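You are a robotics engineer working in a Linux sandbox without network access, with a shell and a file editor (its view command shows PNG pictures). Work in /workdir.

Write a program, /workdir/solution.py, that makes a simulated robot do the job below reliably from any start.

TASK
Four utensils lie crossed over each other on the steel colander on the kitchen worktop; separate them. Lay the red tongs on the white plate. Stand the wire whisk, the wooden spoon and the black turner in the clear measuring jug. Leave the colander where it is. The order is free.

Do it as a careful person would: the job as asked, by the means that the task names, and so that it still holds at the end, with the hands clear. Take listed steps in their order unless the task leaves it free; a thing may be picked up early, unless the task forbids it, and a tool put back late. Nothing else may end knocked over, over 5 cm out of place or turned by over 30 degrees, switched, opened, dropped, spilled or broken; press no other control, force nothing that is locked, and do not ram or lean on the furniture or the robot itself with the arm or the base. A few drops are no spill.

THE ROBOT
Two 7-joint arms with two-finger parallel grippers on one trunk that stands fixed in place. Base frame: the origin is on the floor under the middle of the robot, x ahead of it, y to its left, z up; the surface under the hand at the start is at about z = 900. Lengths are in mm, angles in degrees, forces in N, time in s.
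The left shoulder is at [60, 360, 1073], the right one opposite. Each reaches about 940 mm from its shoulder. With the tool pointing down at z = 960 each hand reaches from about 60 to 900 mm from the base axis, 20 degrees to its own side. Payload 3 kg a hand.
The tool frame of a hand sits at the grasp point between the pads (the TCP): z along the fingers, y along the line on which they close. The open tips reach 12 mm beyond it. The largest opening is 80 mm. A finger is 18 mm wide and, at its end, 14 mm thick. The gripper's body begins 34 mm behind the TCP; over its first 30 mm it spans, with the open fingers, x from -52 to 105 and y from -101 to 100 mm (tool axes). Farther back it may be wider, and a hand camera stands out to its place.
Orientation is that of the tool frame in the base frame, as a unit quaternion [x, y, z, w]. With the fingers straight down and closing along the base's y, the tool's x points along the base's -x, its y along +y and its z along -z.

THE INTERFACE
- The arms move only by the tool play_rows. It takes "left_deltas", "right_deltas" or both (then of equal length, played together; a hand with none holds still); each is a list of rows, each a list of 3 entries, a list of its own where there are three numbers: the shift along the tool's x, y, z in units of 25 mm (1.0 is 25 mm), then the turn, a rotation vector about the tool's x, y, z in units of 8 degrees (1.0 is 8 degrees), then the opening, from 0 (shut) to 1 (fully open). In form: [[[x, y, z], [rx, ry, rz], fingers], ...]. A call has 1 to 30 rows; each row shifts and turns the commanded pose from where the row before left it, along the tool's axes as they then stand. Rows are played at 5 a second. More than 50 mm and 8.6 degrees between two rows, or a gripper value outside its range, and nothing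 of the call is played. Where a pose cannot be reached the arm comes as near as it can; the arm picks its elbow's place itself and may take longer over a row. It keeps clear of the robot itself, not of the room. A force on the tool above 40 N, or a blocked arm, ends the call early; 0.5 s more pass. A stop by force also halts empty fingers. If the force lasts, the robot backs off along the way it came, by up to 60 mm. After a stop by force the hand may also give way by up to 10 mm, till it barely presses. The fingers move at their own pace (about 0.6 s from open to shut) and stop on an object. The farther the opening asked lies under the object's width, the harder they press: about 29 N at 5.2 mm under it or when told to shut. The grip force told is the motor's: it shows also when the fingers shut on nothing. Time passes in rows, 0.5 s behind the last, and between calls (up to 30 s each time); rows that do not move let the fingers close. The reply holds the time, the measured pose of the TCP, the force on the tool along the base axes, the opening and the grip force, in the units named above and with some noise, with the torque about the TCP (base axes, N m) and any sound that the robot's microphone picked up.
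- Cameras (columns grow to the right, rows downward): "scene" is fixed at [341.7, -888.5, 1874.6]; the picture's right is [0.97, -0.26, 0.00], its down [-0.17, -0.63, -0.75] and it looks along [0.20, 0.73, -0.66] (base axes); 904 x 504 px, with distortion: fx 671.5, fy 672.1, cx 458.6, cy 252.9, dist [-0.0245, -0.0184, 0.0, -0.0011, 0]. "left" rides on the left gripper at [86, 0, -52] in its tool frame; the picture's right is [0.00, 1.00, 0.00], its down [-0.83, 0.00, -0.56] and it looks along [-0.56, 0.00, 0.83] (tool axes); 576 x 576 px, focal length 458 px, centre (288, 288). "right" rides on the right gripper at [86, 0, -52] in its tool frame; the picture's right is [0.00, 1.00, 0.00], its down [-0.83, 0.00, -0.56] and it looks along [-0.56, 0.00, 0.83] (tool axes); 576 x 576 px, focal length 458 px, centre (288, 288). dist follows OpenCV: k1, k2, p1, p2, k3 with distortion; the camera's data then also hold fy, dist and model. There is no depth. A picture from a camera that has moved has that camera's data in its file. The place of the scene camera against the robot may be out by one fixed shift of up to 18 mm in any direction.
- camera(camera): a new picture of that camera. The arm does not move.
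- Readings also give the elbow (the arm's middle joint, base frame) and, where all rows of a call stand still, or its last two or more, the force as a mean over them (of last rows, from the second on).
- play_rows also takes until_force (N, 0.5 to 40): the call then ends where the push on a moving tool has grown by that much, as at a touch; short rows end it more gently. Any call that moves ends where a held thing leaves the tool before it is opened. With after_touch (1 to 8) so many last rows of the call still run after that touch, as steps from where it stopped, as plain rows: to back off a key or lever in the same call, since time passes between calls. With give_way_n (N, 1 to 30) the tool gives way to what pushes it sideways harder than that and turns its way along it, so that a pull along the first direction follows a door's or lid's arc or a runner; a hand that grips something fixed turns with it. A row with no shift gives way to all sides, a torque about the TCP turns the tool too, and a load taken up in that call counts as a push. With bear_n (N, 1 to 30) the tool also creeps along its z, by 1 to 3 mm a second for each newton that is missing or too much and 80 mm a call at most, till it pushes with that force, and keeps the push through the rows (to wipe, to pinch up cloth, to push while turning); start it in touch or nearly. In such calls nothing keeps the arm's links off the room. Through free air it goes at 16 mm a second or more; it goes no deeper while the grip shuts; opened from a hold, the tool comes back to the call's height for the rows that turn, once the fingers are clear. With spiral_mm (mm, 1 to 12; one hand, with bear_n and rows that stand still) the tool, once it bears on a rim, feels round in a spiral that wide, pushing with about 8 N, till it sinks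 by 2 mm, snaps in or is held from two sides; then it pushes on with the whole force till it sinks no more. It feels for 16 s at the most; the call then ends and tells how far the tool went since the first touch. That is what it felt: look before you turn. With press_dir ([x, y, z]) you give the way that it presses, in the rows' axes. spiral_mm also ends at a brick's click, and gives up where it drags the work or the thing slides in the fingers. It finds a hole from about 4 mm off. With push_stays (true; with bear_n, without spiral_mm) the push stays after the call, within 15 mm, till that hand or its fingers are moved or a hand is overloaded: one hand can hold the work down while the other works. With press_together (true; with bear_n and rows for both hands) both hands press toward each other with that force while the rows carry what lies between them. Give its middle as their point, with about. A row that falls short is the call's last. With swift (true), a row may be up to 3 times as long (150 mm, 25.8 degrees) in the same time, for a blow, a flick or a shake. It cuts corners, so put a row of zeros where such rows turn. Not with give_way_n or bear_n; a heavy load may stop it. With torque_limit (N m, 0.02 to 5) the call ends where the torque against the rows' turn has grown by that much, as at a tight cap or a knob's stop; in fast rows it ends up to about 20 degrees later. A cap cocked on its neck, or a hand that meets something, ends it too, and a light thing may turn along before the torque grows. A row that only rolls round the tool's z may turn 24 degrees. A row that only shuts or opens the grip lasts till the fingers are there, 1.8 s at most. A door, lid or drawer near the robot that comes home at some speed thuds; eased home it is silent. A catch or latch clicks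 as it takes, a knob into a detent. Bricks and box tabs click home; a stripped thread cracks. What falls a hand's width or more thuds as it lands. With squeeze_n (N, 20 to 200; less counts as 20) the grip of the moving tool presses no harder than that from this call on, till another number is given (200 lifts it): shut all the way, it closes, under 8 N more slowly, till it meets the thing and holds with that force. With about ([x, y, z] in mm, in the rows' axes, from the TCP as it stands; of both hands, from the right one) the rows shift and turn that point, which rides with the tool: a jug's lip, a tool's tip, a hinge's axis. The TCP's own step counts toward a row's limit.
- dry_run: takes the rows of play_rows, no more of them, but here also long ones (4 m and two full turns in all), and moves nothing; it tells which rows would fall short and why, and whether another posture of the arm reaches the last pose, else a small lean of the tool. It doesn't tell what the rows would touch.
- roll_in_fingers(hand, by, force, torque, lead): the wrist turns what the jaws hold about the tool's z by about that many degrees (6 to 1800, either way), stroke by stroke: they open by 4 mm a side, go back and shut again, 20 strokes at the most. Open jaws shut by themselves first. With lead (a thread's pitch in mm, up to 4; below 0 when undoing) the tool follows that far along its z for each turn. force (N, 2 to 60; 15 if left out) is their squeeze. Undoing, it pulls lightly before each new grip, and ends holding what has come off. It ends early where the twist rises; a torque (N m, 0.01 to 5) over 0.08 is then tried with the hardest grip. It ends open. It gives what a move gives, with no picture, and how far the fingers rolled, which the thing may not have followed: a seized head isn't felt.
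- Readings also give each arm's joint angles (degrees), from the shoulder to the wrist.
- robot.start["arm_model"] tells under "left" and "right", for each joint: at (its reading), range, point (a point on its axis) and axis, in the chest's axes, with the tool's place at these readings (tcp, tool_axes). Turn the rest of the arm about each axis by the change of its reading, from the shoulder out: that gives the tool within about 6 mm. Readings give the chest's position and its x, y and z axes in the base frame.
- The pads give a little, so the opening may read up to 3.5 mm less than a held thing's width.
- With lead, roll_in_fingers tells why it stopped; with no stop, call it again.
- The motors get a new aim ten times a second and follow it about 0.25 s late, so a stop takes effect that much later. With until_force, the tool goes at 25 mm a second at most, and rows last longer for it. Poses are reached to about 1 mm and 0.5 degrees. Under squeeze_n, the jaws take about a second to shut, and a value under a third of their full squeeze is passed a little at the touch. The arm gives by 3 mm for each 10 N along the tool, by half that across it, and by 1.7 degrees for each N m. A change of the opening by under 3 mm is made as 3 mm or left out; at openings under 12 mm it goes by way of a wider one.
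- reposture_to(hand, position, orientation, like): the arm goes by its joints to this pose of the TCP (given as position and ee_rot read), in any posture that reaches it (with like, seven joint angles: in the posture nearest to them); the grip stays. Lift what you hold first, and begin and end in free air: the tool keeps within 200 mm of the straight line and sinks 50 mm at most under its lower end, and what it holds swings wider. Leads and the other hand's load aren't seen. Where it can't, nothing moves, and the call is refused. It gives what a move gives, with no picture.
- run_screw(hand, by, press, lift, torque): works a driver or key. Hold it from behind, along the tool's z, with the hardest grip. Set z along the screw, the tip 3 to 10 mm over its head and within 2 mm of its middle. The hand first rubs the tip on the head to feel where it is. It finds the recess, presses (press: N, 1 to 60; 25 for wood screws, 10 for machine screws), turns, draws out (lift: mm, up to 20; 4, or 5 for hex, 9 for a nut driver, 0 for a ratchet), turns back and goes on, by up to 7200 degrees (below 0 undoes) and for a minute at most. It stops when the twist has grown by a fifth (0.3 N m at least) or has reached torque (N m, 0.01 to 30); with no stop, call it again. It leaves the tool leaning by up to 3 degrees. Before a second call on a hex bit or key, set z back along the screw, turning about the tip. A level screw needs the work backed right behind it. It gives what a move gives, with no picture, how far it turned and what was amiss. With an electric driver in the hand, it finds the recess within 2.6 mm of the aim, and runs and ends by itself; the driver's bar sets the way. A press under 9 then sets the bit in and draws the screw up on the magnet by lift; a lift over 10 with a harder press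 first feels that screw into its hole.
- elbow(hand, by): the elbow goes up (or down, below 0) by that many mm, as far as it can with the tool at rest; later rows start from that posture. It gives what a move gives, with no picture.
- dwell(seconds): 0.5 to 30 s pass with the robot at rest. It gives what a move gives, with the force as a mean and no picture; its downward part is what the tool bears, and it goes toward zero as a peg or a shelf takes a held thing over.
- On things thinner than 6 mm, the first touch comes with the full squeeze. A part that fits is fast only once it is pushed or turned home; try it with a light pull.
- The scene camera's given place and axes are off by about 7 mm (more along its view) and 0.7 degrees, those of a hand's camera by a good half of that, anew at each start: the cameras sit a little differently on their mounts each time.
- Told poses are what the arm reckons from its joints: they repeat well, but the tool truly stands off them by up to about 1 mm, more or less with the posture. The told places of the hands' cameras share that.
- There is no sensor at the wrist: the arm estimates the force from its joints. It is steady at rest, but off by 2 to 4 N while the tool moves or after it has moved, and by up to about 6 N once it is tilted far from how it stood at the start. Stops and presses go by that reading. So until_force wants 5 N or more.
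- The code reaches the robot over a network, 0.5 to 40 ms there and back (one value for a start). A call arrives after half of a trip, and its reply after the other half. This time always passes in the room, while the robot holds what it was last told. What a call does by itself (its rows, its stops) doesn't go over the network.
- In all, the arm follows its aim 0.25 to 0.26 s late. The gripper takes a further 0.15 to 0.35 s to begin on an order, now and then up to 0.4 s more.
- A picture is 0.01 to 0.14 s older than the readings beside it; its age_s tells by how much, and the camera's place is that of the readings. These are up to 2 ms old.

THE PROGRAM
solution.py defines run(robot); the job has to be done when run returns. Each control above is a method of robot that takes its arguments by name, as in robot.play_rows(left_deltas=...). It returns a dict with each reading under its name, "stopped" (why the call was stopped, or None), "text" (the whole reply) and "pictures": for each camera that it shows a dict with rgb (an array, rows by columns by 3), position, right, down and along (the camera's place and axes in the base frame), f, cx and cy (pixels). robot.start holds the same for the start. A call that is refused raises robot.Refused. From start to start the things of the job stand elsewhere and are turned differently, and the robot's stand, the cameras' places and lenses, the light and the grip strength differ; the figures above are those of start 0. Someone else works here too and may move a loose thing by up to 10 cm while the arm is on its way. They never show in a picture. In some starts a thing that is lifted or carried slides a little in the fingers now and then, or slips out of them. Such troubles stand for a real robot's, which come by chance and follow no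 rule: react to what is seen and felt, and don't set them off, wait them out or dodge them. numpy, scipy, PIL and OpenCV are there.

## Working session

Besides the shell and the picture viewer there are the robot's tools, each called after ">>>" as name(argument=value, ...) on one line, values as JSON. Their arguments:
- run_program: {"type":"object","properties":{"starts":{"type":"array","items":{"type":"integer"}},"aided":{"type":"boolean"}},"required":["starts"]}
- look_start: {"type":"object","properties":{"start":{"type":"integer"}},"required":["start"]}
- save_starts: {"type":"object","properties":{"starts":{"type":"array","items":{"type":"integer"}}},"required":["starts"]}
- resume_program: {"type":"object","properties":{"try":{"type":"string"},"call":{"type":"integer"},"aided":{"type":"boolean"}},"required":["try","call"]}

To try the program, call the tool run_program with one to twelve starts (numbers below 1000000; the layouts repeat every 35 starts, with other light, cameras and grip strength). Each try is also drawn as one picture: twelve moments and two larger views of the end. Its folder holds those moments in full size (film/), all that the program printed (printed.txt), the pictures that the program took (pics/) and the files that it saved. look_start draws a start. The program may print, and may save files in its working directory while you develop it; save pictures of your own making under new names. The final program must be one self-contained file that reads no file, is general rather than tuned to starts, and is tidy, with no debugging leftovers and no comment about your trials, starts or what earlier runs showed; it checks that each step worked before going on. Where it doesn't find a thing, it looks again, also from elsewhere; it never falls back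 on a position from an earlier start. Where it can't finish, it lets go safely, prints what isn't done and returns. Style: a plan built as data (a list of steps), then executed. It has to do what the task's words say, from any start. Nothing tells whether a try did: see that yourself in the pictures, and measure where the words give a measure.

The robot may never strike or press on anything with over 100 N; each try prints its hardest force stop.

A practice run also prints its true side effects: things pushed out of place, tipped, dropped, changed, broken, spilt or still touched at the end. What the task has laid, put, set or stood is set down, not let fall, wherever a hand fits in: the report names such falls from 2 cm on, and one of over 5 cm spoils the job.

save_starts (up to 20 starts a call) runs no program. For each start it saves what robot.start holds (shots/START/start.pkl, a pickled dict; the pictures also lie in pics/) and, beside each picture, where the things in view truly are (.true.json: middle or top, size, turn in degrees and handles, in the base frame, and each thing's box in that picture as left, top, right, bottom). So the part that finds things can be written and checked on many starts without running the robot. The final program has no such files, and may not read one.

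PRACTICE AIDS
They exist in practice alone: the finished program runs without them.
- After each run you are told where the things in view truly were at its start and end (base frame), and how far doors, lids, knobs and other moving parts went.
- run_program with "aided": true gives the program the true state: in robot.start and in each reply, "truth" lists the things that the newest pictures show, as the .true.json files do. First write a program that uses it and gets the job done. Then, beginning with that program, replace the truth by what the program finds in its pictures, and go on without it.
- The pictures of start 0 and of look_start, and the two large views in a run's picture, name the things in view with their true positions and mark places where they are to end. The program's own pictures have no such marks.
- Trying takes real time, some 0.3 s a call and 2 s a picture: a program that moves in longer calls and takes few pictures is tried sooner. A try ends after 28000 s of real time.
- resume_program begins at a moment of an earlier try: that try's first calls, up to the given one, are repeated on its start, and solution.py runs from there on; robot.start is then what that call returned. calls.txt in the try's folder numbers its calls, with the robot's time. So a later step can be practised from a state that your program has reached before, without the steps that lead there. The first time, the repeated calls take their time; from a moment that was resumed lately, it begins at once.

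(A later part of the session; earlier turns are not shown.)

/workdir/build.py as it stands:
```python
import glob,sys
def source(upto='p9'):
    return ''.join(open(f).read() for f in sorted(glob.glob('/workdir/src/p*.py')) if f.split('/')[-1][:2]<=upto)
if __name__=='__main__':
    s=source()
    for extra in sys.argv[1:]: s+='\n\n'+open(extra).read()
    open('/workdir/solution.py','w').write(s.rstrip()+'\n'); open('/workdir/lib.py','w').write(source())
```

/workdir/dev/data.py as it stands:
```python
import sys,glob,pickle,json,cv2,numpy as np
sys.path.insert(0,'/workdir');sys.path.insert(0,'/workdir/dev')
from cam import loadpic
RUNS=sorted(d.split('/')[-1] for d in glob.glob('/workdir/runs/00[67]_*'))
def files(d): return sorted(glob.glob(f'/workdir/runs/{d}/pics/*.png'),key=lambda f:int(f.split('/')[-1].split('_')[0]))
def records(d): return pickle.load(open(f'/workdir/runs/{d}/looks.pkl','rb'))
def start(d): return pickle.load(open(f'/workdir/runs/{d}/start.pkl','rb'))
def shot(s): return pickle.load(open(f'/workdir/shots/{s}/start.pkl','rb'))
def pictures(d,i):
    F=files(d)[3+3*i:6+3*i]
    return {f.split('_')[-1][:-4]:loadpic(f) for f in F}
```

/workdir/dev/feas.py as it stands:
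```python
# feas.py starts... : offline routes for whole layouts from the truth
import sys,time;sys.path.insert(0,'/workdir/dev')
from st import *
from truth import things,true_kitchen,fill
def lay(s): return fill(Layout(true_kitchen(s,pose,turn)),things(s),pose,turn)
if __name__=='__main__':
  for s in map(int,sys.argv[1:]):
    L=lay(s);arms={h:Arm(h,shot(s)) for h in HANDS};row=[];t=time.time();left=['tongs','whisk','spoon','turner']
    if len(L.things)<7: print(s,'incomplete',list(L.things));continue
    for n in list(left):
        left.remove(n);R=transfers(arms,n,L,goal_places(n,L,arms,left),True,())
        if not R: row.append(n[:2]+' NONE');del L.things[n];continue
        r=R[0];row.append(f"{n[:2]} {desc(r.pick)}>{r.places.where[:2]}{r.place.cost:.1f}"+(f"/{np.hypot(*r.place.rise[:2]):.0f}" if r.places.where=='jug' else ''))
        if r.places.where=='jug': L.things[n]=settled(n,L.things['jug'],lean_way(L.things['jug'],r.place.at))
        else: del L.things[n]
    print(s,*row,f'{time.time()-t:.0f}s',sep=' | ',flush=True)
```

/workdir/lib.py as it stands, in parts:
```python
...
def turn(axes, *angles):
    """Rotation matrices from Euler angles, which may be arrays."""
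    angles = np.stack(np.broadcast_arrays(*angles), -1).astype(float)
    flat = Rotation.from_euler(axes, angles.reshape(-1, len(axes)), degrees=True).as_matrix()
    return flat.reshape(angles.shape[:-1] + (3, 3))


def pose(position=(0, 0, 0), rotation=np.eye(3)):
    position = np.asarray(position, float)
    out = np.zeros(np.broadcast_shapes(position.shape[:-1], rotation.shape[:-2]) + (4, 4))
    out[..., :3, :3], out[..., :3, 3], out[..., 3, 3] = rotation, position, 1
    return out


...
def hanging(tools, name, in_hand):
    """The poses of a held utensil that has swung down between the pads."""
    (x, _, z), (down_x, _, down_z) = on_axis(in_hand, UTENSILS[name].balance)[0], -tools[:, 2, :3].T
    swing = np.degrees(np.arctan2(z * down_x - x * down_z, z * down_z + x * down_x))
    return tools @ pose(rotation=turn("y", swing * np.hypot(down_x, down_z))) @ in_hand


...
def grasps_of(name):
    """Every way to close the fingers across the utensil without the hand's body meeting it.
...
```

```bash
cd /workdir && export OMP_NUM_THREADS=1 OPENBLAS_NUM_THREADS=1 && python3 - <<'E'
from lib import *
g=[g for g in grasps_of('whisk') if g.along>230][0]
tools=pose((0,0,0),turn('ZYX',[0,30,60],[0,20,-40],[180,170,150]))
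print(np.round((tools@g.in_hand)[:,:3,0],2)); print(np.round(hanging(tools,'whisk',g.in_hand)[:,:3,0],2))
E
(python3 dev/feas.py $(seq 0 2 34) > /tmp/f0.txt 2>&1 &) ; timeout 570 python3 dev/feas.py $(seq 1 2 33) > /tmp/f1.txt 2>&1; cat /tmp/f0.txt /tmp/f1.txt | sort -n
```

```text
[[-0.98 -0.   -0.17]
 [-0.84 -0.52  0.18]
 [-0.25 -0.61 -0.75]]
[[-0.    0.    1.  ]
 [-0.11  0.13  0.99]
 [-0.39  0.17  0.91]]
0 | to r165p30r-10:1.1>pl1.3 | wh l190p0r-20:0.8>ju2.1/29 | sp l201p-20r-10:0.3>ju4.1/13 | tu l201p-10r20:1.5>ju3.5/13 | 27s
1 | to r165p-10r0:0.2>pl0.6 | wh r250p0r30:4.0>ju2.1/28 | sp r201p10r10:1.7>ju5.4/14 | tu r151p10r0:0.0>sp2.6 | 30s
2 | to r185p-30r0:0.8>pl0.5 | wh r251p-20r0:2.4>ju2.0/29 | sp r201p-20r10:0.8>ju5.1/24 | tu r201p-40r20s28:4.7>ju4.0/14 | 15s
3 | to r165p-30r0:0.5>pl1.4 | wh r251p-30r50:3.5>ju2.2/29 | sp r181p10r20:1.1>ju8.1/14 | tu r151p20r10:0.3>sp2.3 | 20s
4 | to NONE | wh l240p0r-20:2.0>ju2.0/28 | sp l191p-30r10:0.4>ju3.8/14 | tu r191p-20r-10:0.6>ju4.2/12 | 21s
5 | to r165p-20r0:0.2>pl0.5 | wh r240p-10r10:2.2>ju1.9/28 | sp r201p0r10:0.3>ju3.3/14 | tu r181p0r20:1.3>ju3.7/12 | 21s
6 | to r174p20r-30:5.2>sp1.7 | wh r240p0r-20:2.0>ju2.0/29 | sp r201p-20r0:0.3>ju4.2/13 | tu r201p-40r10:0.9>ju3.5/9 | 23s
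7 | to r165p-10r0:0.2>pl0.6 | wh r250p0r30:2.6>ju2.0/28 | sp r201p0r20:1.3>ju3.5/14 | tu l181p10r0:0.2>ju3.9/12 | 31s
8 | to l75p20r0:0.5>pl1.5 | wh r251p-30r50:3.3>ju1.9/28 | sp r201p10r20:1.0>ju5.6/13 | tu r181p10r10:0.6>ju6.3/12 | 22s
9 | to l95p10r0:0.3>pl0.9 | wh r230p0r20:1.8>ju2.3/26 | sp r201p10r0:1.4>ju5.6/13 | tu r201p10r10:1.1>ju6.4/13 | 27s
10 | to r165p-10r0:0.2>pl1.1 | wh r251p-30r50:3.3>ju1.9/28 | sp r201p10r20:0.8>ju5.6/13 | tu r181p10r10:0.6>ju6.3/12 | 22s
11 | to l165p-10r0:0.2>pl0.5 | wh r251p-20r40:2.9>ju2.2/28 | sp r181p-10r20:0.4>ju4.2/13 | tu l181p10r0:0.2>ju5.6/12 | 32s
12 | to r85p20r-20:2.0>pl2.4 | wh l250p-10r-20:2.4>ju2.3/29 | sp r201p-20r-10:1.5>ju3.7/24 | tu r191p-30r0:0.7>ju3.8/13 | 22s
13 | to r165p-30r0:0.4>pl2.3 | wh r251p-30r50:3.3>ju1.9/28 | sp r201p10r20:0.8>ju5.6/13 | tu r181p10r10:0.6>ju6.3/12 | 22s
14 | to r155p10r0:0.1>pl0.4 | wh r249p20r20:3.2>ju1.9/29 | sp r181p-10r20:0.9>ju3.9/11 | tu r181p10r0:0.2>ju5.4/12 | 31s
15 | to r165p-10r0:0.2>pl0.6 | wh r251p-20r40:5.7>ju1.9/28 | sp r201p10r20:0.7>ju5.4/14 | tu r181p10r10:0.6>ju4.7/12 | 22s
16 | to r165p-10r0:0.2>pl0.6 | wh r251p-30r40:4.1>ju2.0/28 | sp r201p10r20:0.7>ju5.6/10 | tu r181p10r10:0.6>ju4.5/12 | 21s
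17 | to r165p-10r0:0.2>pl0.6 | wh r249p20r20:3.2>ju2.0/29 | sp r182p-10r30:1.7>ju3.3/14 | tu r181p10r0:0.2>ju4.6/12 | 28s
18 | to l95p-30r0:0.5>pl0.8 | wh l240p-10r-20:2.2>ju2.1/29 | sp l201p-30r0:0.5>ju2.8/24 | tu l201p-20r20:1.1>ju4.2/14 | 19s
19 | to l65p10r10:0.7>pl5.2 | wh r251p-30r50:3.3>ju1.9/28 | sp r181p0r30:1.0>ju4.9/11 | tu r181p10r0:0.3>ju5.8/12 | 24s
20 | to r155p20r0:0.2>pl0.8 | wh r249p20r30:3.0>ju2.3/28 | sp r201p0r10:2.4>ju4.4/24 | tu r181p10r0:0.2>ju5.7/12 | 24s
21 | to l165p-30r0:0.4>pl0.8 | wh l251p-30r10:2.6>ju2.0/28 | sp r181p0r20:0.8>ju4.2/14 | tu l181p10r20:1.3>ju5.1/12 | 21s
22 | to l185p-30r0:0.7>pl0.8 | wh r251p-30r0:2.5>ju2.1/29 | sp r181p-30r10:0.4>ju5.2/13 | tu r203p-40r30s28:7.3>ju3.9/14 | 14s
23 | to r165p-10r0:0.2>pl0.7 | wh r251p-30r50:3.3>ju2.0/29 | sp r201p0r20:1.4>ju3.5/14 | tu r181p10r0:0.2>ju4.8/12 | 28s
24 | to r165p-20r0:0.3>pl0.3 | wh r240p-10r0:2.0>ju1.9/29 | sp r181p-10r10:0.3>ju3.8/10 | tu r181p-40r0:0.5>ju3.9/14 | 23s
25 | to r75p30r-20:1.7>pl2.3 | wh l251p-20r-30:2.7>ju1.9/29 | sp r201p-30r0:0.6>ju4.5/24 | tu r181p-30r-10:0.5>ju4.5/13 | 17s
26 | to r155p10r0:0.1>pl0.4 | wh r249p20r20:3.2>ju2.0/29 | sp r182p-10r30:1.6>ju3.6/10 | tu r181p10r0:0.2>ju5.4/10 | 28s
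27 | to r75p30r0:0.8>pl0.9 | wh l28p0r-30:1.6>sp5.0 | sp NONE | tu l201p-30r-10:0.7>ju1.6/30 | 17s
28 | to r165p-30r10:0.6>pl1.1 | wh r230p10r30:2.2>ju2.0/29 | sp r171p20r20:0.2>sp2.6 | tu r181p10r40:3.3>ju5.1/7 | 20s
29 | to r165p-30r10:1.1>pl1.3 | wh NONE | sp r161p30r0:0.2>sp2.1 | tu r151p30r0:0.2>sp2.0 | 17s
30 | to r165p-30r10:0.6>pl1.0 | wh NONE | sp r181p30r0:0.2>sp2.5 | tu r151p20r0:0.3>sp2.0 | 21s
31 | to r155p20r0:0.2>pl0.6 | wh r249p20r20:3.2>ju2.0/29 | sp r182p-10r30:1.7>ju3.3/14 | tu r181p10r0:0.2>ju4.6/12 | 27s
32 | to r165p-10r0:0.2>pl0.6 | wh r250p0r30:3.3>ju2.1/28 | sp r181p0r20:0.5>ju4.0/14 | tu r201p10r10:0.9>ju5.5/10 | 27s
33 | to l95p-30r10:0.7>pl0.9 | wh r230p10r30:2.1>ju2.1/28 | sp r181p-10r20:0.9>ju3.7/13 | tu l181p10r-20:1.3>ju4.1/13 | 22s
34 | to r95p10r0:0.2>pl0.5 | wh r28p20r-30:1.7>sp4.2 | sp NONE | tu r201p0r-20:1.0>ju1.5/28 | 21s
```

```bash
cd /workdir && python3 build.py dev/spy.py && cp -r src /tmp/src_v8
```

```text
(no output)
```

>>> run_program(starts=[1002,1003,57,92,72,62,69,107], aided=true)

```text
start 1002: the program ran to its end; ended at 554 s after 265 calls; force stops 0; side effects: none; picture: runs/022_start1002/film.png
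truly, at the start (base frame, mm): tongs middle [891.0, 16.0, 1048.0], turned 180.0 degrees; dinner plate middle [630.0, 145.0, 912.0], turned -90.0 degrees; whisk middle [889.0, -98.0, 1044.0], turned -169.0 degrees; measuring jug middle [595.0, -149.0, 972.0], turned -122.0 degrees; wooden spoon middle [837.0, -9.0, 1032.0], turned -90.0 degrees; turner middle [926.0, -10.0, 1032.0], turned -91.0 degrees; colander middle [886.0, -9.0, 962.0], turned -90.0 degrees; microwave timer dial middle [744.0, -188.0, 1500.0], turned to 0.0 degrees (shut 0.0, open 300.0); microwave door middle [772.0, 36.0, 1542.0], turned to 0.0 degrees (shut 0.0, open 100.0); fridge door middle [463.0, 635.0, 1317.0], turned to 0.0 degrees (shut 0.0, open 82.0)
truly, at the end (base frame, mm): tongs middle [648.0, 146.0, 939.0], turned -51.0 degrees; dinner plate middle [630.0, 145.0, 912.0], turned -90.0 degrees; whisk middle [602.0, -101.0, 1028.0], turned 102.0 degrees; measuring jug middle [595.0, -149.0, 972.0], turned -122.0 degrees; wooden spoon middle [626.0, -170.0, 1029.0], turned -42.0 degrees; turner middle [924.0, -10.0, 1032.0], turned -91.0 degrees; colander middle [886.0, -9.0, 962.0], turned -91.0 degrees; microwave timer dial middle [744.0, -188.0, 1500.0], turned to 0.0 degrees (shut 0.0, open 300.0); microwave door middle [772.0, 36.0, 1542.0], turned to 0.0 degrees (shut 0.0, open 100.0)
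truly, parts that move: microwave timer dial turns from 0 (shut) to 300 (open) degrees: 0 at the start, 0 to 0 on the way, 0 at the end; microwave door turns from 0 (shut) to 100 (open) degrees: 0 at the start, 0 to 0 on the way, 0 at the end; fridge door turns from 0 (shut) to 82 (open) degrees: 0 at the start, 0 to 0 on the way, 0 at the end; top kitchen drawer slides from 0 (shut) to 410 (open) mm: 0 at the start, 0 to 0 on the way, 0 at the end; front left hob knob turns from 0 (shut) to 240 (open) degrees: 0 at the start, 0 to 0 on the way, 0 at the end; middle kitchen drawer slides from 0 (shut) to 410 (open) mm: 0 at the start, 0 to 0 on the way, 0 at the end; oven function knob turns from 0 (shut) to 120 (open) degrees: 0 at the start, 0 to 0 on the way, 0 at the end; back left hob knob turns from 0 (shut) to 240 (open) degrees: 0 at the start, 0 to 0 on the way, 0 at the end
Planning anew: it is hard to reach the turner.
Trouble in choose_route: no hand can take the turner now.
Trouble in choose_route: no hand can take the turner now.
Trouble in choose_route: no hand can take the turner now.
Trouble in choose_route: no hand can take the turner now.
Trouble in choose_route: no hand can take the turner now.
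Not done: turner to the jug

start 1003: the program ran to its end; ended at 515 s after 255 calls; force stops 0; side effects: none; picture: runs/022_start1003/film.png
truly, at the start (base frame, mm): tongs middle [735.0, -35.0, 1048.0], turned -90.0 degrees; dinner plate middle [668.0, 220.0, 912.0], turned -9.0 degrees; whisk middle [849.0, -37.0, 1044.0], turned -79.0 degrees; measuring jug middle [624.0, -215.0, 972.0], turned -90.0 degrees; wooden spoon middle [760.0, -90.0, 1032.0], turned 0.0 degrees; turner middle [761.0, -1.0, 1032.0], turned 0.0 degrees; colander middle [760.0, -40.0, 962.0], turned 0.0 degrees; microwave timer dial middle [794.0, -139.0, 1500.0], turned to 0.0 degrees (shut 0.0, open 300.0); microwave power dial middle [794.0, -139.0, 1590.0], turned to 180.0 degrees (shut 0.0, open 180.0); microwave door middle [822.0, 86.0, 1542.0], turned to 0.0 degrees (shut 0.0, open 100.0)
truly, at the end (base frame, mm): tongs middle [684.0, 224.0, 939.0], turned -40.0 degrees; dinner plate middle [668.0, 220.0, 912.0], turned -9.0 degrees; whisk middle [631.0, -229.0, 1030.0], turned -80.0 degrees; measuring jug middle [623.0, -214.0, 972.0], turned -90.0 degrees; wooden spoon middle [621.0, -154.0, 1025.0], turned 82.0 degrees; turner middle [594.0, -243.0, 1045.0], turned -99.0 degrees; colander middle [760.0, -40.0, 962.0], turned 0.0 degrees; microwave timer dial middle [794.0, -139.0, 1500.0], turned to 0.0 degrees (shut 0.0, open 300.0)
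truly, parts that move: microwave timer dial turns from 0 (shut) to 300 (open) degrees: 0 at the start, 0 to 0 on the way, 0 at the end; microwave power dial turns from 0 (shut) to 180 (open) degrees: 180 at the start, 180 to 180 on the way, 180 at the end; microwave door turns from 0 (shut) to 100 (open) degrees: 0 at the start, 0 to 0 on the way, 0 at the end; front left hob knob turns from 0 (shut) to 240 (open) degrees: 0 at the start, 0 to 0 on the way, 0 at the end; back left hob knob turns from 0 (shut) to 240 (open) degrees: 0 at the start, 0 to 0 on the way, 0 at the end; oven function knob turns from 0 (shut) to 120 (open) degrees: 0 at the start, 0 to 0 on the way, 0 at the end; top kitchen drawer slides from 0 (shut) to 410 (open) mm: 0 at the start, 0 to 0 on the way, 0 at the end; middle kitchen drawer slides from 0 (shut) to 410 (open) mm: 0 at the start, 0 to 0 on the way, 0 at the end
All four utensils are in place.

start 57: the program ran to its end; ended at 785 s after 397 calls; force stops 0; side effects: measuring jug was pushed out of place; picture: runs/022_start57/film.png
truly, at the start (base frame, mm): tongs middle [891.0, 16.0, 1048.0], turned 180.0 degrees; dinner plate middle [630.0, 145.0, 912.0], turned -90.0 degrees; whisk middle [889.0, -98.0, 1044.0], turned -169.0 degrees; measuring jug middle [595.0, -149.0, 972.0], turned -122.0 degrees; wooden spoon middle [837.0, -9.0, 1032.0], turned -90.0 degrees; turner middle [926.0, -10.0, 1032.0], turned -91.0 degrees; colander middle [886.0, -9.0, 962.0], turned -90.0 degrees; microwave door middle [772.0, 36.0, 1542.0], turned to 0.0 degrees (shut 0.0, open 100.0)
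truly, at the end (base frame, mm): tongs middle [615.0, 113.0, 939.0], turned 170.0 degrees; dinner plate middle [630.0, 145.0, 912.0], turned -90.0 degrees; whisk middle [650.0, -109.0, 1035.0], turned 119.0 degrees; measuring jug middle [679.0, -139.0, 972.0], turned -67.0 degrees; wooden spoon middle [681.0, -164.0, 1031.0], turned -92.0 degrees; turner middle [706.0, -81.0, 1038.0], turned 42.0 degrees; colander middle [888.0, -11.0, 962.0], turned -92.0 degrees; microwave timer dial middle [744.0, -188.0, 1500.0], turned to 0.0 degrees (shut 0.0, open 300.0); microwave door middle [772.0, 36.0, 1542.0], turned to 0.0 degrees (shut 0.0, open 100.0)
truly, parts that move: microwave door turns from 0 (shut) to 100 (open) degrees: 0 at the start, 0 to 0 on the way, 0 at the end; front left hob knob turns from 0 (shut) to 240 (open) degrees: 0 at the start, 0 to 0 on the way, 0 at the end; top kitchen drawer slides from 0 (shut) to 410 (open) mm: 0 at the start, 0 to 0 on the way, 0 at the end; middle kitchen drawer slides from 0 (shut) to 410 (open) mm: 0 at the start, 0 to 0 on the way, 0 at the end; fridge door turns from 0 (shut) to 82 (open) degrees: 0 at the start, 0 to 0 on the way, 0 at the end; back left hob knob turns from 0 (shut) to 240 (open) degrees: 0 at the start, 0 to 0 on the way, 0 at the end; oven function knob turns from 0 (shut) to 120 (open) degrees: 0 at the start, 0 to 0 on the way, 0 at the end; oven temperature knob turns from 0 (shut) to 250 (open) degrees: 0 at the start, 0 to 0 on the way, 0 at the end
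Trouble in put: the jug is no longer where it was.
Trouble in put: the jug is no longer where it was.
Trouble in put: the right arm was stopped: stopped in row 2 (right hand): the force on the tool changed by as much as was asked; the commanded pose now lies on the row's line, as far along as the tool got.
Planning anew: the whisk was laid down for a new grasp.
All four utensils are in place.

start 92: the program ran to its end; ended at 958 s after 391 calls; force stops 0; side effects: measuring jug was pushed out of place; picture: runs/022_start92/film.png
truly, at the start (base frame, mm): tongs middle [891.0, 16.0, 1048.0], turned 180.0 degrees; dinner plate middle [630.0, 145.0, 912.0], turned -90.0 degrees; whisk middle [888.0, -98.0, 1044.0], turned -169.0 degrees; measuring jug middle [595.0, -150.0, 972.0], turned -122.0 degrees; wooden spoon middle [837.0, -9.0, 1032.0], turned -90.0 degrees; turner middle [926.0, -10.0, 1032.0], turned -91.0 degrees; colander middle [886.0, -9.0, 962.0], turned -90.0 degrees; microwave timer dial middle [744.0, -189.0, 1500.0], turned to 0.0 degrees (shut 0.0, open 300.0); microwave power dial middle [744.0, -189.0, 1590.0], turned to 180.0 degrees (shut 0.0, open 180.0); fridge door middle [463.0, 635.0, 1317.0], turned to 0.0 degrees (shut 0.0, open 82.0); microwave door middle [772.0, 36.0, 1542.0], turned to 0.0 degrees (shut 0.0, open 100.0)
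truly, at the end (base frame, mm): tongs middle [648.0, 145.0, 939.0], turned -50.0 degrees; dinner plate middle [630.0, 145.0, 912.0], turned -90.0 degrees; whisk middle [477.0, -86.0, 1028.0], turned -163.0 degrees; measuring jug middle [502.0, -78.0, 972.0], turned -100.0 degrees; wooden spoon middle [546.0, -67.0, 1030.0], turned -21.0 degrees; turner middle [924.0, -10.0, 1032.0], turned -91.0 degrees; colander middle [886.0, -9.0, 962.0], turned -90.0 degrees; microwave timer dial middle [744.0, -189.0, 1500.0], turned to 0.0 degrees (shut 0.0, open 300.0); microwave door middle [772.0, 36.0, 1542.0], turned to 0.0 degrees (shut 0.0, open 100.0); microwave power dial middle [744.0, -189.0, 1590.0], turned to 180.0 degrees (shut 0.0, open 180.0)
truly, parts that move: microwave timer dial turns from 0 (shut) to 300 (open) degrees: 0 at the start, 0 to 0 on the way, 0 at the end; microwave power dial turns from 0 (shut) to 180 (open) degrees: 180 at the start, 180 to 180 on the way, 180 at the end; fridge door turns from 0 (shut) to 82 (open) degrees: 0 at the start, 0 to 0 on the way, 0 at the end; microwave door turns from 0 (shut) to 100 (open) degrees: 0 at the start, 0 to 0 on the way, 0 at the end; front left hob knob turns from 0 (shut) to 240 (open) degrees: 0 at the start, 0 to 0 on the way, 0 at the end; top kitchen drawer slides from 0 (shut) to 410 (open) mm: 0 at the start, 0 to 0 on the way, 0 at the end; back left hob knob turns from 0 (shut) to 240 (open) degrees: 0 at the start, 0 to 0 on the way, 0 at the end; middle kitchen drawer slides from 0 (shut) to 410 (open) mm: 0 at the start, 0 to 0 on the way, 0 at the end
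Trouble in put: the right arm was stopped: stopped (right hand): the arm was blocked; the commanded pose is now the measured one.
Trouble in inspect: the whisk is no longer where it was.
Planning anew: it is hard to reach the turner.
Trouble in choose_route: no hand can take the turner now.
Trouble in choose_route: no hand can take the turner now.
Planning anew: the spoon does not lie as it seemed to.
Trouble in choose_route: no hand can take the turner now.
Trouble in choose_route: no hand can take the turner now.
Planning anew: it is hard to reach the spoon.
Planning anew: the whisk does not lie as it seemed to.
Trouble in grip: the fingers shut on nothing at the whisk.
Trouble in choose_route: the whisk is not in sight.
Trouble in choose_route: the whisk is not in sight.
Trouble in choose_route: no hand can take the spoon now.
Trouble in choose_route: no hand can take the spoon now.
Trouble in choose_route: no hand can take the spoon now.
Trouble in choose_route: no hand can take the spoon now.
Not done: whisk to the jug, spoon to the jug, turner to the jug

start 72: the program ran to its end; ended at 546 s after 276 calls; force stops 0; side effects: none; picture: runs/022_start72/film.png
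truly, at the start (base frame, mm): tongs middle [932.0, -174.0, 1048.0], turned 170.0 degrees; dinner plate middle [730.0, 145.0, 912.0], turned -90.0 degrees; whisk middle [910.0, -286.0, 1044.0], turned -179.0 degrees; measuring jug middle [666.0, -261.0, 972.0], turned 18.0 degrees; wooden spoon middle [874.0, -189.0, 1032.0], turned -100.0 degrees; turner middle [962.0, -206.0, 1032.0], turned -100.0 degrees; colander middle [923.0, -198.0, 962.0], turned -100.0 degrees; hood light switch middle [875.0, -380.0, 1395.0], turned to 7.0 degrees (shut -7.0, open 7.0)
truly, at the end (base frame, mm): tongs middle [721.0, 129.0, 936.0], turned -180.0 degrees; dinner plate middle [730.0, 145.0, 912.0], turned -90.0 degrees; whisk middle [641.0, -289.0, 1035.0], turned -92.0 degrees; measuring jug middle [666.0, -261.0, 972.0], turned 18.0 degrees; wooden spoon middle [631.0, -229.0, 1031.0], turned 141.0 degrees; turner middle [689.0, -233.0, 1045.0], turned 60.0 degrees; colander middle [923.0, -198.0, 962.0], turned -100.0 degrees; top kitchen drawer middle [795.0, -15.0, 774.0], slid to 0.0 (shut 0.0, open 410.0); front left hob knob middle [573.0, -385.0, 815.0], turned to 0.0 degrees (shut 0.0, open 240.0); hood light switch middle [875.0, -380.0, 1395.0], turned to 7.0 degrees (shut -7.0, open 7.0)
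truly, parts that move: hood light switch turns from -7 (shut) to 7 (open) degrees: 7 at the start, 7 to 7 on the way, 7 at the end; front left hob knob turns from 0 (shut) to 240 (open) degrees: 0 at the start, 0 to 0 on the way, 0 at the end; back left hob knob turns from 0 (shut) to 240 (open) degrees: 0 at the start, 0 to 0 on the way, 0 at the end; oven function knob turns from 0 (shut) to 120 (open) degrees: 0 at the start, 0 to 0 on the way, 0 at the end; top kitchen drawer slides from 0 (shut) to 410 (open) mm: 0 at the start, 0 to 0 on the way, 0 at the end; middle kitchen drawer slides from 0 (shut) to 410 (open) mm: 0 at the start, 0 to 0 on the way, 0 at the end; oven temperature knob turns from 0 (shut) to 250 (open) degrees: 0 at the start, 0 to 0 on the way, 0 at the end; back right hob knob turns from 0 (shut) to 240 (open) degrees: 0 at the start, 0 to 0 on the way, 0 at the end
Planning anew: the whisk does not lie as it seemed to.
Planning anew: the turner was laid down for a new grasp.
All four utensils are in place.

start 62: the program ran to its end; ended at 647 s after 350 calls; force stops 0; side effects: none; picture: runs/022_start62/film.png
truly, at the start (base frame, mm): tongs middle [879.0, -5.0, 1048.0], turned 5.0 degrees; dinner plate middle [630.0, 195.0, 912.0], turned -90.0 degrees; whisk middle [872.0, 109.0, 1044.0], turned 15.0 degrees; measuring jug middle [545.0, -203.0, 972.0], turned -93.0 degrees; wooden spoon middle [931.0, 25.0, 1032.0], turned 95.0 degrees; turner middle [842.0, 18.0, 1032.0], turned 94.0 degrees; colander middle [882.0, 21.0, 962.0], turned 95.0 degrees; microwave timer dial middle [744.0, -138.0, 1500.0], turned to 0.0 degrees (shut 0.0, open 300.0); microwave power dial middle [744.0, -138.0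, 1590.0], turned to 180.0 degrees (shut 0.0, open 180.0); microwave door middle [772.0, 86.0, 1542.0], turned to 0.0 degrees (shut 0.0, open 100.0)
truly, at the end (base frame, mm): tongs middle [635.0, 209.0, 939.0], turned 17.0 degrees; dinner plate middle [630.0, 195.0, 912.0], turned -90.0 degrees; whisk middle [573.0, -192.0, 1036.0], turned -36.0 degrees; measuring jug middle [545.0, -202.0, 972.0], turned -92.0 degrees; wooden spoon middle [503.0, -179.0, 1034.0], turned 136.0 degrees; turner middle [588.0, -221.0, 1037.0], turned -32.0 degrees; colander middle [882.0, 21.0, 962.0], turned 95.0 degrees; microwave timer dial middle [744.0, -138.0, 1500.0], turned to 0.0 degrees (shut 0.0, open 300.0); microwave power dial middle [744.0, -138.0, 1590.0], turned to 180.0 degrees (shut 0.0, open 180.0); microwave door middle [772.0, 86.0, 1542.0], turned to 0.0 degrees (shut 0.0, open 100.0)
truly, parts that move: microwave timer dial turns from 0 (shut) to 300 (open) degrees: 0 at the start, 0 to 0 on the way, 0 at the end; microwave power dial turns from 0 (shut) to 180 (open) degrees: 180 at the start, 180 to 180 on the way, 180 at the end; microwave door turns from 0 (shut) to 100 (open) degrees: 0 at the start, 0 to 0 on the way, 0 at the end; front left hob knob turns from 0 (shut) to 240 (open) degrees: 0 at the start, 0 to 0 on the way, 0 at the end; back left hob knob turns from 0 (shut) to 240 (open) degrees: 0 at the start, 0 to 0 on the way, 0 at the end; top kitchen drawer slides from 0 (shut) to 410 (open) mm: 0 at the start, 0 to 0 on the way, 0 at the end; fridge door turns from 0 (shut) to 82 (open) degrees: 0 at the start, 0 to 0 on the way, 0 at the end; middle kitchen drawer slides from 0 (shut) to 410 (open) mm: 0 at the start, 0 to 0 on the way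, 0 at the end
Trouble in put: the left arm was stopped: stopped in row 5 (left hand): the force on the tool changed by as much as was asked; the commanded pose now lies on the row's line, as far along as the tool got.
Trouble in put: the left arm was stopped: stopped in row 5 (left hand): the force on the tool changed by as much as was asked; the commanded pose now lies on the row's line, as far along as the tool got.
Planning anew: the whisk was laid down for a new grasp.
Planning anew: it is hard to reach the spoon.
All four utensils are in place.

start 69: the program ran to its end; ended at 574 s after 327 calls; force stops 0; side effects: none; picture: runs/022_start69/film.png
truly, at the start (base frame, mm): tongs middle [877.0, -140.0, 1048.0], turned 6.0 degrees; dinner plate middle [730.0, 195.0, 912.0], turned -90.0 degrees; whisk middle [867.0, -26.0, 1044.0], turned 17.0 degrees; measuring jug middle [674.0, -215.0, 972.0], turned -90.0 degrees; wooden spoon middle [928.0, -109.0, 1032.0], turned 96.0 degrees; turner middle [840.0, -117.0, 1032.0], turned 95.0 degrees; colander middle [879.0, -114.0, 962.0], turned 96.0 degrees
truly, at the end (base frame, mm): tongs middle [729.0, 211.0, 936.0], turned 29.0 degrees; dinner plate middle [730.0, 195.0, 912.0], turned -90.0 degrees; whisk middle [681.0, -228.0, 1034.0], turned -111.0 degrees; measuring jug middle [674.0, -215.0, 972.0], turned -90.0 degrees; wooden spoon middle [636.0, -228.0, 1036.0], turned -105.0 degrees; turner middle [674.0, -139.0, 1033.0], turned 80.0 degrees; colander middle [879.0, -114.0, 962.0], turned 95.0 degrees
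truly, parts that move: front left hob knob turns from 0 (shut) to 240 (open) degrees: 0 at the start, 0 to 0 on the way, 0 at the end; back left hob knob turns from 0 (shut) to 240 (open) degrees: 0 at the start, 0 to 0 on the way, 0 at the end; oven function knob turns from 0 (shut) to 120 (open) degrees: 0 at the start, 0 to 0 on the way, 0 at the end; top kitchen drawer slides from 0 (shut) to 410 (open) mm: 0 at the start, 0 to 0 on the way, 0 at the end; fridge door turns from 0 (shut) to 82 (open) degrees: 0 at the start, 0 to 0 on the way, 0 at the end; middle kitchen drawer slides from 0 (shut) to 410 (open) mm: 0 at the start, 0 to 0 on the way, 0 at the end; oven temperature knob turns from 0 (shut) to 250 (open) degrees: 0 at the start, 0 to 0 on the way, 0 at the end; back right hob knob turns from 0 (shut) to 240 (open) degrees: 0 at the start, 0 to 0 on the way, 0 at the end
Planning anew: the whisk was laid down for a new grasp.
Planning anew: the whisk does not lie as it seemed to.
Planning anew: it is hard to reach the spoon.
Planning anew: the spoon was laid down for a new grasp.
All four utensils are in place.

start 107: the program ran to its end; ended at 466 s after 247 calls; force stops 0; side effects: none; picture: runs/022_start107/film.png
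truly, at the start (base frame, mm): tongs middle [932.0, -174.0, 1048.0], turned 170.0 degrees; dinner plate middle [730.0, 145.0, 912.0], turned -90.0 degrees; whisk middle [910.0, -286.0, 1044.0], turned -179.0 degrees; measuring jug middle [666.0, -261.0, 972.0], turned 18.0 degrees; wooden spoon middle [874.0, -189.0, 1032.0], turned -100.0 degrees; turner middle [962.0, -206.0, 1032.0], turned -100.0 degrees; colander middle [923.0, -198.0, 962.0], turned -100.0 degrees; microwave timer dial middle [844.0, -189.0, 1500.0], turned to 0.0 degrees (shut 0.0, open 300.0)
truly, at the end (base frame, mm): tongs middle [724.0, 129.0, 939.0], turned -160.0 degrees; dinner plate middle [730.0, 145.0, 912.0], turned -90.0 degrees; whisk middle [641.0, -301.0, 1033.0], turned -57.0 degrees; measuring jug middle [666.0, -261.0, 972.0], turned 18.0 degrees; wooden spoon middle [626.0, -236.0, 1029.0], turned 133.0 degrees; turner middle [698.0, -296.0, 1040.0], turned -51.0 degrees; colander middle [923.0, -198.0, 962.0], turned -99.0 degrees; hood light switch middle [875.0, -380.0, 1395.0], turned to 7.0 degrees (shut -7.0, open 7.0); microwave timer dial middle [844.0, -189.0, 1500.0], turned to 0.0 degrees (shut 0.0, open 300.0); front left hob knob middle [573.0, -385.0, 815.0], turned to 0.0 degrees (shut 0.0, open 240.0); back left hob knob middle [573.0, -440.0, 815.0], turned to 0.0 degrees (shut 0.0, open 240.0); oven function knob middle [572.0, -508.0, 818.0], turned to 0.0 degrees (shut 0.0, open 120.0)
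truly, parts that move: microwave timer dial turns from 0 (shut) to 300 (open) degrees: 0 at the start, 0 to 0 on the way, 0 at the end; microwave power dial turns from 0 (shut) to 180 (open) degrees: 180 at the start, 180 to 180 on the way, 180 at the end; front left hob knob turns from 0 (shut) to 240 (open) degrees: 0 at the start, 0 to 0 on the way, 0 at the end; back left hob knob turns from 0 (shut) to 240 (open) degrees: 0 at the start, 0 to 0 on the way, 0 at the end; microwave door turns from 0 (shut) to 100 (open) degrees: 0 at the start, 0 to 0 on the way, 0 at the end; top kitchen drawer slides from 0 (shut) to 410 (open) mm: 0 at the start, 0 to 0 on the way, 0 at the end; oven function knob turns from 0 (shut) to 120 (open) degrees: 0 at the start, 0 to 0 on the way, 0 at the end; fridge door turns from 0 (shut) to 82 (open) degrees: 0 at the start, 0 to 0 on the way, 0 at the end
All four utensils are in place.
```

```bash
cd /workdir && cat dev/lg.py | head -20; ls runs/022_start57; wc runs/022_start{57,92,1002}/log.txt; grep -n "STOPPED\|moved jug\|SOUND\|REFUSED" runs/022_start57/log.txt | cut -c1-260 | head -40; echo; grep -n "STOPPED\|moved jug\|SOUND\|REFUSED" runs/022_start92/log.txt | cut -c1-260 | head -30
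```

```text
# lg.py run from to [names]: log between call numbers, perception rows cut to the names (two letters each)
import sys,re
d,a,b=sys.argv[1],int(sys.argv[2]),int(sys.argv[3]);names=sys.argv[4].split(',') if len(sys.argv)>4 else []
n=0
for l in open(f'/workdir/runs/{d}/log.txt'):
    l=l.rstrip();m=re.match(r'\s*#(\d+)',l)
    if m: n=int(m[1])
    if not a<=n<=b: continue
    if l.startswith('    E'):
        m=re.match(r'    (E\d+ \w+) v\d+ t\d+ (.*)',l);keep=[p for p in m[2].split('|') if p[:2] in names or (p[:2]=='sh' and m[2][:2] in names)]
        if keep: print('   ',m[1],'|'.join(keep))
    else:
        l=re.sub(r' tcp .*','',l);l=re.sub(r'\.0\b','',l);l=re.sub(r'; the commanded.*','',l);l=re.sub(r'\[[^\]]*\] -> ','',l);l=re.sub(r' +',' ',l)
        print(l[:150])
calls.txt
film
film.png
log.txt
pics
printed.txt
solution.py
start.pkl
trace.pkl
  190  2507 14980 runs/022_start57/log.txt
  209  2680 17297 runs/022_start92/log.txt
  123  1467  8988 runs/022_start1002/log.txt
  522  6654 41265 total
30:  #71 t152 reposture_to moved jug [595.0, -149.0, 972.0] -> [599.0, -157.0, 972.0] z [900.0, 1045.0] yaw -109.0 tcp [ 681.  -23. 1245.] [ 604. -174. 1120.]
31:  #72 t154 reposture_to moved jug [599.0, -157.0, 972.0] -> [671.0, -146.0, 972.0] z [900.0, 1045.0] yaw -77.0 tcp [ 681.  -23. 1245.] [ 641. -132. 1144.]
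32:  #73 t156 reposture_to moved jug [671.0, -146.0, 972.0] -> [674.0, -146.0, 972.0] z [900.0, 1045.0] yaw -75.0 tcp [ 681.  -23. 1245.] [ 684. -138. 1149.]
45:  #96 t196 reposture_to moved jug [674.0, -146.0, 972.0] -> [673.0, -143.0, 972.0] z [900.0, 1045.0] yaw -66.0 tcp [ 422.  166. 1372.] [ 663.   53. 1253.]
66:  #128 t258 reposture_to moved jug [673.0, -143.0, 972.0] -> [677.0, -149.0, 975.0] z [895.0, 1055.0] yaw -72.0 tcp [ 443.   -4. 1122.] [ 633. -218. 1063.]
71:  #137 STOPPED stopped in row 2 (right hand): the force on the tool changed by as much as was asked; the commanded pose now lies on the row's line, as far along as the tool got
73:  #137 t274 play_rows moved jug [677.0, -149.0, 975.0] -> [680.0, -146.0, 974.0] z [897.0, 1052.0] yaw -71.0 tcp [ 683.    0. 1228.] [ 633. -217. 1052.]
76:  #138 t275 play_rows moved jug [680.0, -146.0, 974.0] -> [677.0, -142.0, 973.0] z [900.0, 1045.0] yaw -69.0 tcp [ 683.    0. 1228.] [ 634. -219. 1062.]
91:  #161 t329 play_rows moved jug [677.0, -142.0, 973.0] -> [679.0, -139.0, 972.0] z [900.0, 1045.0] yaw -67.0 tcp [ 526.    4. 1288.] [ 632. -267.  929.]

48:  #109 STOPPED stopped (right hand): the arm was blocked; the commanded pose is now the measured one
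138:  #309 t681 reposture_to moved jug [595.0, -150.0, 972.0] -> [557.0, -117.0, 979.0] z [896.0, 1062.0] yaw -109.0 tcp [ 398.   53. 1269.] [ 602. -164. 1047.]
146:  #315 t696 reposture_to moved jug [557.0, -117.0, 979.0] -> [533.0, -107.0, 977.0] z [897.0, 1057.0] yaw -107.0 tcp [ 383.   54. 1264.] [ 588. -153. 1046.]
151:  #319 t703 play_rows moved jug [533.0, -107.0, 977.0] -> [518.0, -102.0, 974.0] z [898.0, 1049.0] yaw -108.0 tcp [ 383.   54. 1264.] [ 578. -151. 1037.]
154:  #320 t705 play_rows moved jug [518.0, -102.0, 974.0] -> [495.0, -94.0, 974.0] z [889.0, 1058.0] yaw -106.0 tcp [ 383.   54. 1264.] [ 549. -142. 1016.]
157:  #321 t707 play_rows moved jug [495.0, -94.0, 974.0] -> [501.0, -92.0, 973.0] z [899.0, 1046.0] yaw -109.0 tcp [ 383.   54. 1264.] [ 548. -142. 1016.]
161:  #322 t708 play_rows moved jug [501.0, -92.0, 973.0] -> [501.0, -78.0, 973.0] z [899.0, 1046.0] yaw -100.0 tcp [ 383.   54. 1264.] [ 548. -142. 1017.]
```

```bash
cd /workdir && sed -n 60,140p dev/spy.py; cat dev/st.py; cat dev/ev.py
```

```text
        dy = (np.degrees(np.arctan2(*(inverse(tr) @ at)[[1, 0], 0])) + 90) % (360 if n == 'jug' else 180) - 90
        return np.linalg.norm((at - tr)[:3, 3]), 0 if n == 'plate' else dy
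    L = UTENSILS[n].length; o = {'tongs': 6, 'whisk': 4}.get(n, 0)
    return tuple(np.linalg.norm(on_axis(at, 0, L) - on_axis(tr, o, L + o), axis=1))
def spy_eyes(method):
    inner = getattr(Eyes, method)
    def outer(self, *a, **k):
        spy = self.rig.robot; FOUND.clear(); before = dict(self.layout.things); t0 = time.process_time()
        out = inner(self, *a, **k)
        est = dict(self.layout.things); truth = fill(Layout(), spy.T, pose, turn).things
        if method == 'find_in_hand': est[a[1]] = self.rig.tool(a[0]) @ out[0]
        EVENTS.append(dict(method=method, args=a, kw=k, call=spy.n, before=before, est=est, truth=truth, kitchen=self.layout.kitchen, mounts=dict(self.rig.mounts), seen=set(self.seen), missed=set(self.missed),
                           found={n: [(f.at, f.score, f.shown, f.quality) for f in F] for n, F in FOUND.items()}, held=spy.job and spy.job.held,
                           views=[(v.name, v.index, v.camera, v.robot) for v in self.views], now={k: v for k, v in self.rig.now.items() if k not in ('pictures', 'truth', 'arm_model')}))
        row = []
        for n in (a[1],) if method == 'find_in_hand' else LOOKING_ORDER:
            if n in FOUND or method == 'adjust':
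                e = '' if n not in truth or n not in est else ' e%.0f,%.0f' % err(n, est[n], truth[n])
                m = moved_by(n, before[n], est[n]) if n in before and n in est else 0
                row.append(n[:2] + ('!' if n in self.missed else '' if n in self.seen or method == 'find_in_hand' else '?') + (' NONE' if n not in est else e) + (f' m{m:.0f}' if m > 4 else '') + ' q' + '>'.join(f'{f.quality*100:.0f}/{f.shown:.1f}' for f in FOUND.get(n, [])))
        if method == 'find_in_hand': row.append('shift%s%s' % ('' if out[1] else ' UNSURE', ' h%.0f ' % np.linalg.norm(on_axis(est[a[1]], MARK[a[1]]) - on_axis(truth.get(a[1], pose()), MARK[a[1]] + 4 * (a[1] == 'whisk')))) + '%s' % (on_axis(out[0], 0, UTENSILS[a[1]].length) - on_axis(a[2], 0, UTENSILS[a[1]].length)).ravel())
        log(f'    E{len(EVENTS)-1} {method[:3]} v{len(self.views)} t{time.process_time()-t0:.0f}', '|'.join(row))
        return out
    setattr(Eyes, method, outer)
for m in ('update', 'adjust', 'follow_all', 'find_in_hand'): spy_eyes(m)
def moved_by(name, old, new):
    stations = (0, UTENSILS[name].length) if name in UTENSILS else (0,)
    return np.linalg.norm(on_axis(new, *stations) - on_axis(old, *stations), axis=1).max()
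def spy_job(name):
    inner = getattr(Job, name)
    def outer(self, *a, **k):
        spy = self.rig.robot; spy.job = self; t0 = time.process_time()
        log(f'#{spy.n} t{spy.now["time"]:.0f} {name}', *a)
        STATES.append(dict(step=name, args=a, call=spy.n, layout=copy.deepcopy(self.layout), route=copy.deepcopy(self.route and replace(self.route, places=replace(self.route.places, poses=None, cost=None, rises=None))),
                           now={k: v for k, v in self.rig.now.items() if k not in ('pictures', 'truth', 'arm_model')}, mounts=dict(self.rig.mounts), held=self.held, in_hand=self.in_hand))
        try: return inner(self, *a, **k)
        except Trouble as e: log('  TROUBLE' if type(e) is Trouble else '  CHANGE', e); raise
        finally:
            if name in ('choose_route', 'choose_place', 'choose_slide') and self.route: log('  route', desc(self.route.pick), self.route.places.where, f'{self.route.place.cost:.1f} cpu {time.process_time()-t0:.0f}', self.route.place.rise)
            if name == 'lift': log('  width', self.rig.width(self.route.pick.hand), 'of', self.route.pick.grasp.width)
    setattr(Job, name, outer)
STATES = []
for m in ('survey', 'choose_route', 'choose_slide', 'approach', 'grip', 'slide', 'lift', 'put', 'inspect', 'choose_place'): spy_job(m)
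plain_run = run
def run(robot):
    pickle.dump({k: v for k, v in robot.start.items()}, open('start.pkl', 'wb'))
    t0 = time.time()
    try: plain_run(Spy(robot))
    finally:
        log('real', round(time.time() - t0), 'cpu', round(time.process_time()))
        def plain(x):
            if hasattr(x, '__dataclass_fields__'): return {'_type': type(x).__name__, **{k: plain(v) for k, v in vars(x).items()}}
            return {k: plain(v) for k, v in x.items()} if type(x) is dict else [plain(v) for v in x] if type(x) is list else x
        for e in EVENTS: e['args'] = [list(a) if isinstance(a, dict) else a for a in e['args']]
        pickle.dump(plain(dict(events=EVENTS, states=STATES)), open('trace.pkl', 'wb'))
import sys;sys.path.insert(0,'/workdir/dev')
from data import *
import lib
from lib import *
np.set_printoptions(precision=1,suppress=True,linewidth=170)
def build(x):
    if type(x) is dict and x.get('_type')=='Grasp': x.setdefault('met',x['in_hand']);x.setdefault('skew',0)
    if type(x) is dict and x.get('_type')=='Visit': x.setdefault('rise',100*UP)
    if type(x) is dict and x.get('_type')=='Places' and 'rise' in x: x['rises']=x.pop('rise')
    if type(x) is dict and '_type' in x: return getattr(lib,x['_type'])(**{k:build(v) for k,v in x.items() if k!='_type'})
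    return {k:build(v) for k,v in x.items()} if type(x) is dict else [build(v) for v in x] if type(x) is list else x
class Rob:
    class Refused(Exception): pass
    def __init__(s,d): s.start=start(d)
def job_at(d,call,step=None):
    S=[s for s in pickle.load(open(f'/workdir/runs/{d}/trace.pkl','rb'))['states'] if s['call']==call and step in (None,s['step'])][0];S=build(S)
    cal=Eyes.calibrate;Eyes.calibrate=lambda *a:None;j=Job(Rob(d));Eyes.calibrate=cal
    j.layout.kitchen=S['layout'].kitchen;j.layout.things.update(S['layout'].things);j.rig.now=S['now'];j.rig.mounts=S['mounts'];j.route=S['route'];j.held=S['held'];j.in_hand=S.get('in_hand');return j
def desc(v):
    g = inverse(v.grasp.in_hand); z = g[:3, 2]
    return f"{v.hand[0]}{g[0,3]:.0f}p{np.degrees(np.arcsin(z[0])):.0f}r{np.degrees(np.arctan2(z[1],-z[2])):.0f}{'s%d' % v.grasp.skew if v.grasp.skew else ''}:{v.cost:.1f}"
# ev.py run:event:name ... -> the event's last views with estimate (green) and truth (magenta)
import sys;sys.path.insert(0,'/workdir/dev')
from cal import *
from cam import loadpic
def trace_of(d): return pickle.load(open(f'/workdir/runs/{d}/trace.pkl','rb'))
def views_of(d,e):
    F=files(d);return [View(c,loadpic(F[3+i]),cam,rob) for c,i,cam,rob in e['views']]
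if __name__=='__main__':
    ims=[];S=int(sys.argv[1])
    for a in sys.argv[2:]:
        d,i,n=a.split(':');e=trace_of(d)['events'][int(i)];sh=HELD_SHAPES[n] if e['held']==n else SHAPES[n];tr=e['truth'].get(n,e['est'].get(n))
        for v in views_of(d,e)[-3:]:
            k=S/170 if v.name=='scene' else S/576
            im=draw(v,sh,tr,None,k,(255,0,255),False)
            if n in e['est']: draw(v,sh,e['est'][n],im,k,(0,255,0),False)
            if v.name=='scene':
                z=v.project(apply(inverse(v.camera)@tr,sh.middle[None]))[0][0]*k;im=np.pad(im,((S//2,S),(S//2,S),(0,0)));im=im[int(z.imag):int(z.imag)+S,int(z.real):int(z.real)+S].copy()
            cv2.putText(im,f'{d[9:]}:{i} {v.name}',(3,14),0,.5,(0,0,255));ims.append(im[:S,:S])
    cv2.imwrite('/workdir/v/ov.png',mont(ims,3 if len(ims)<=6 and S>320 else 6))
```

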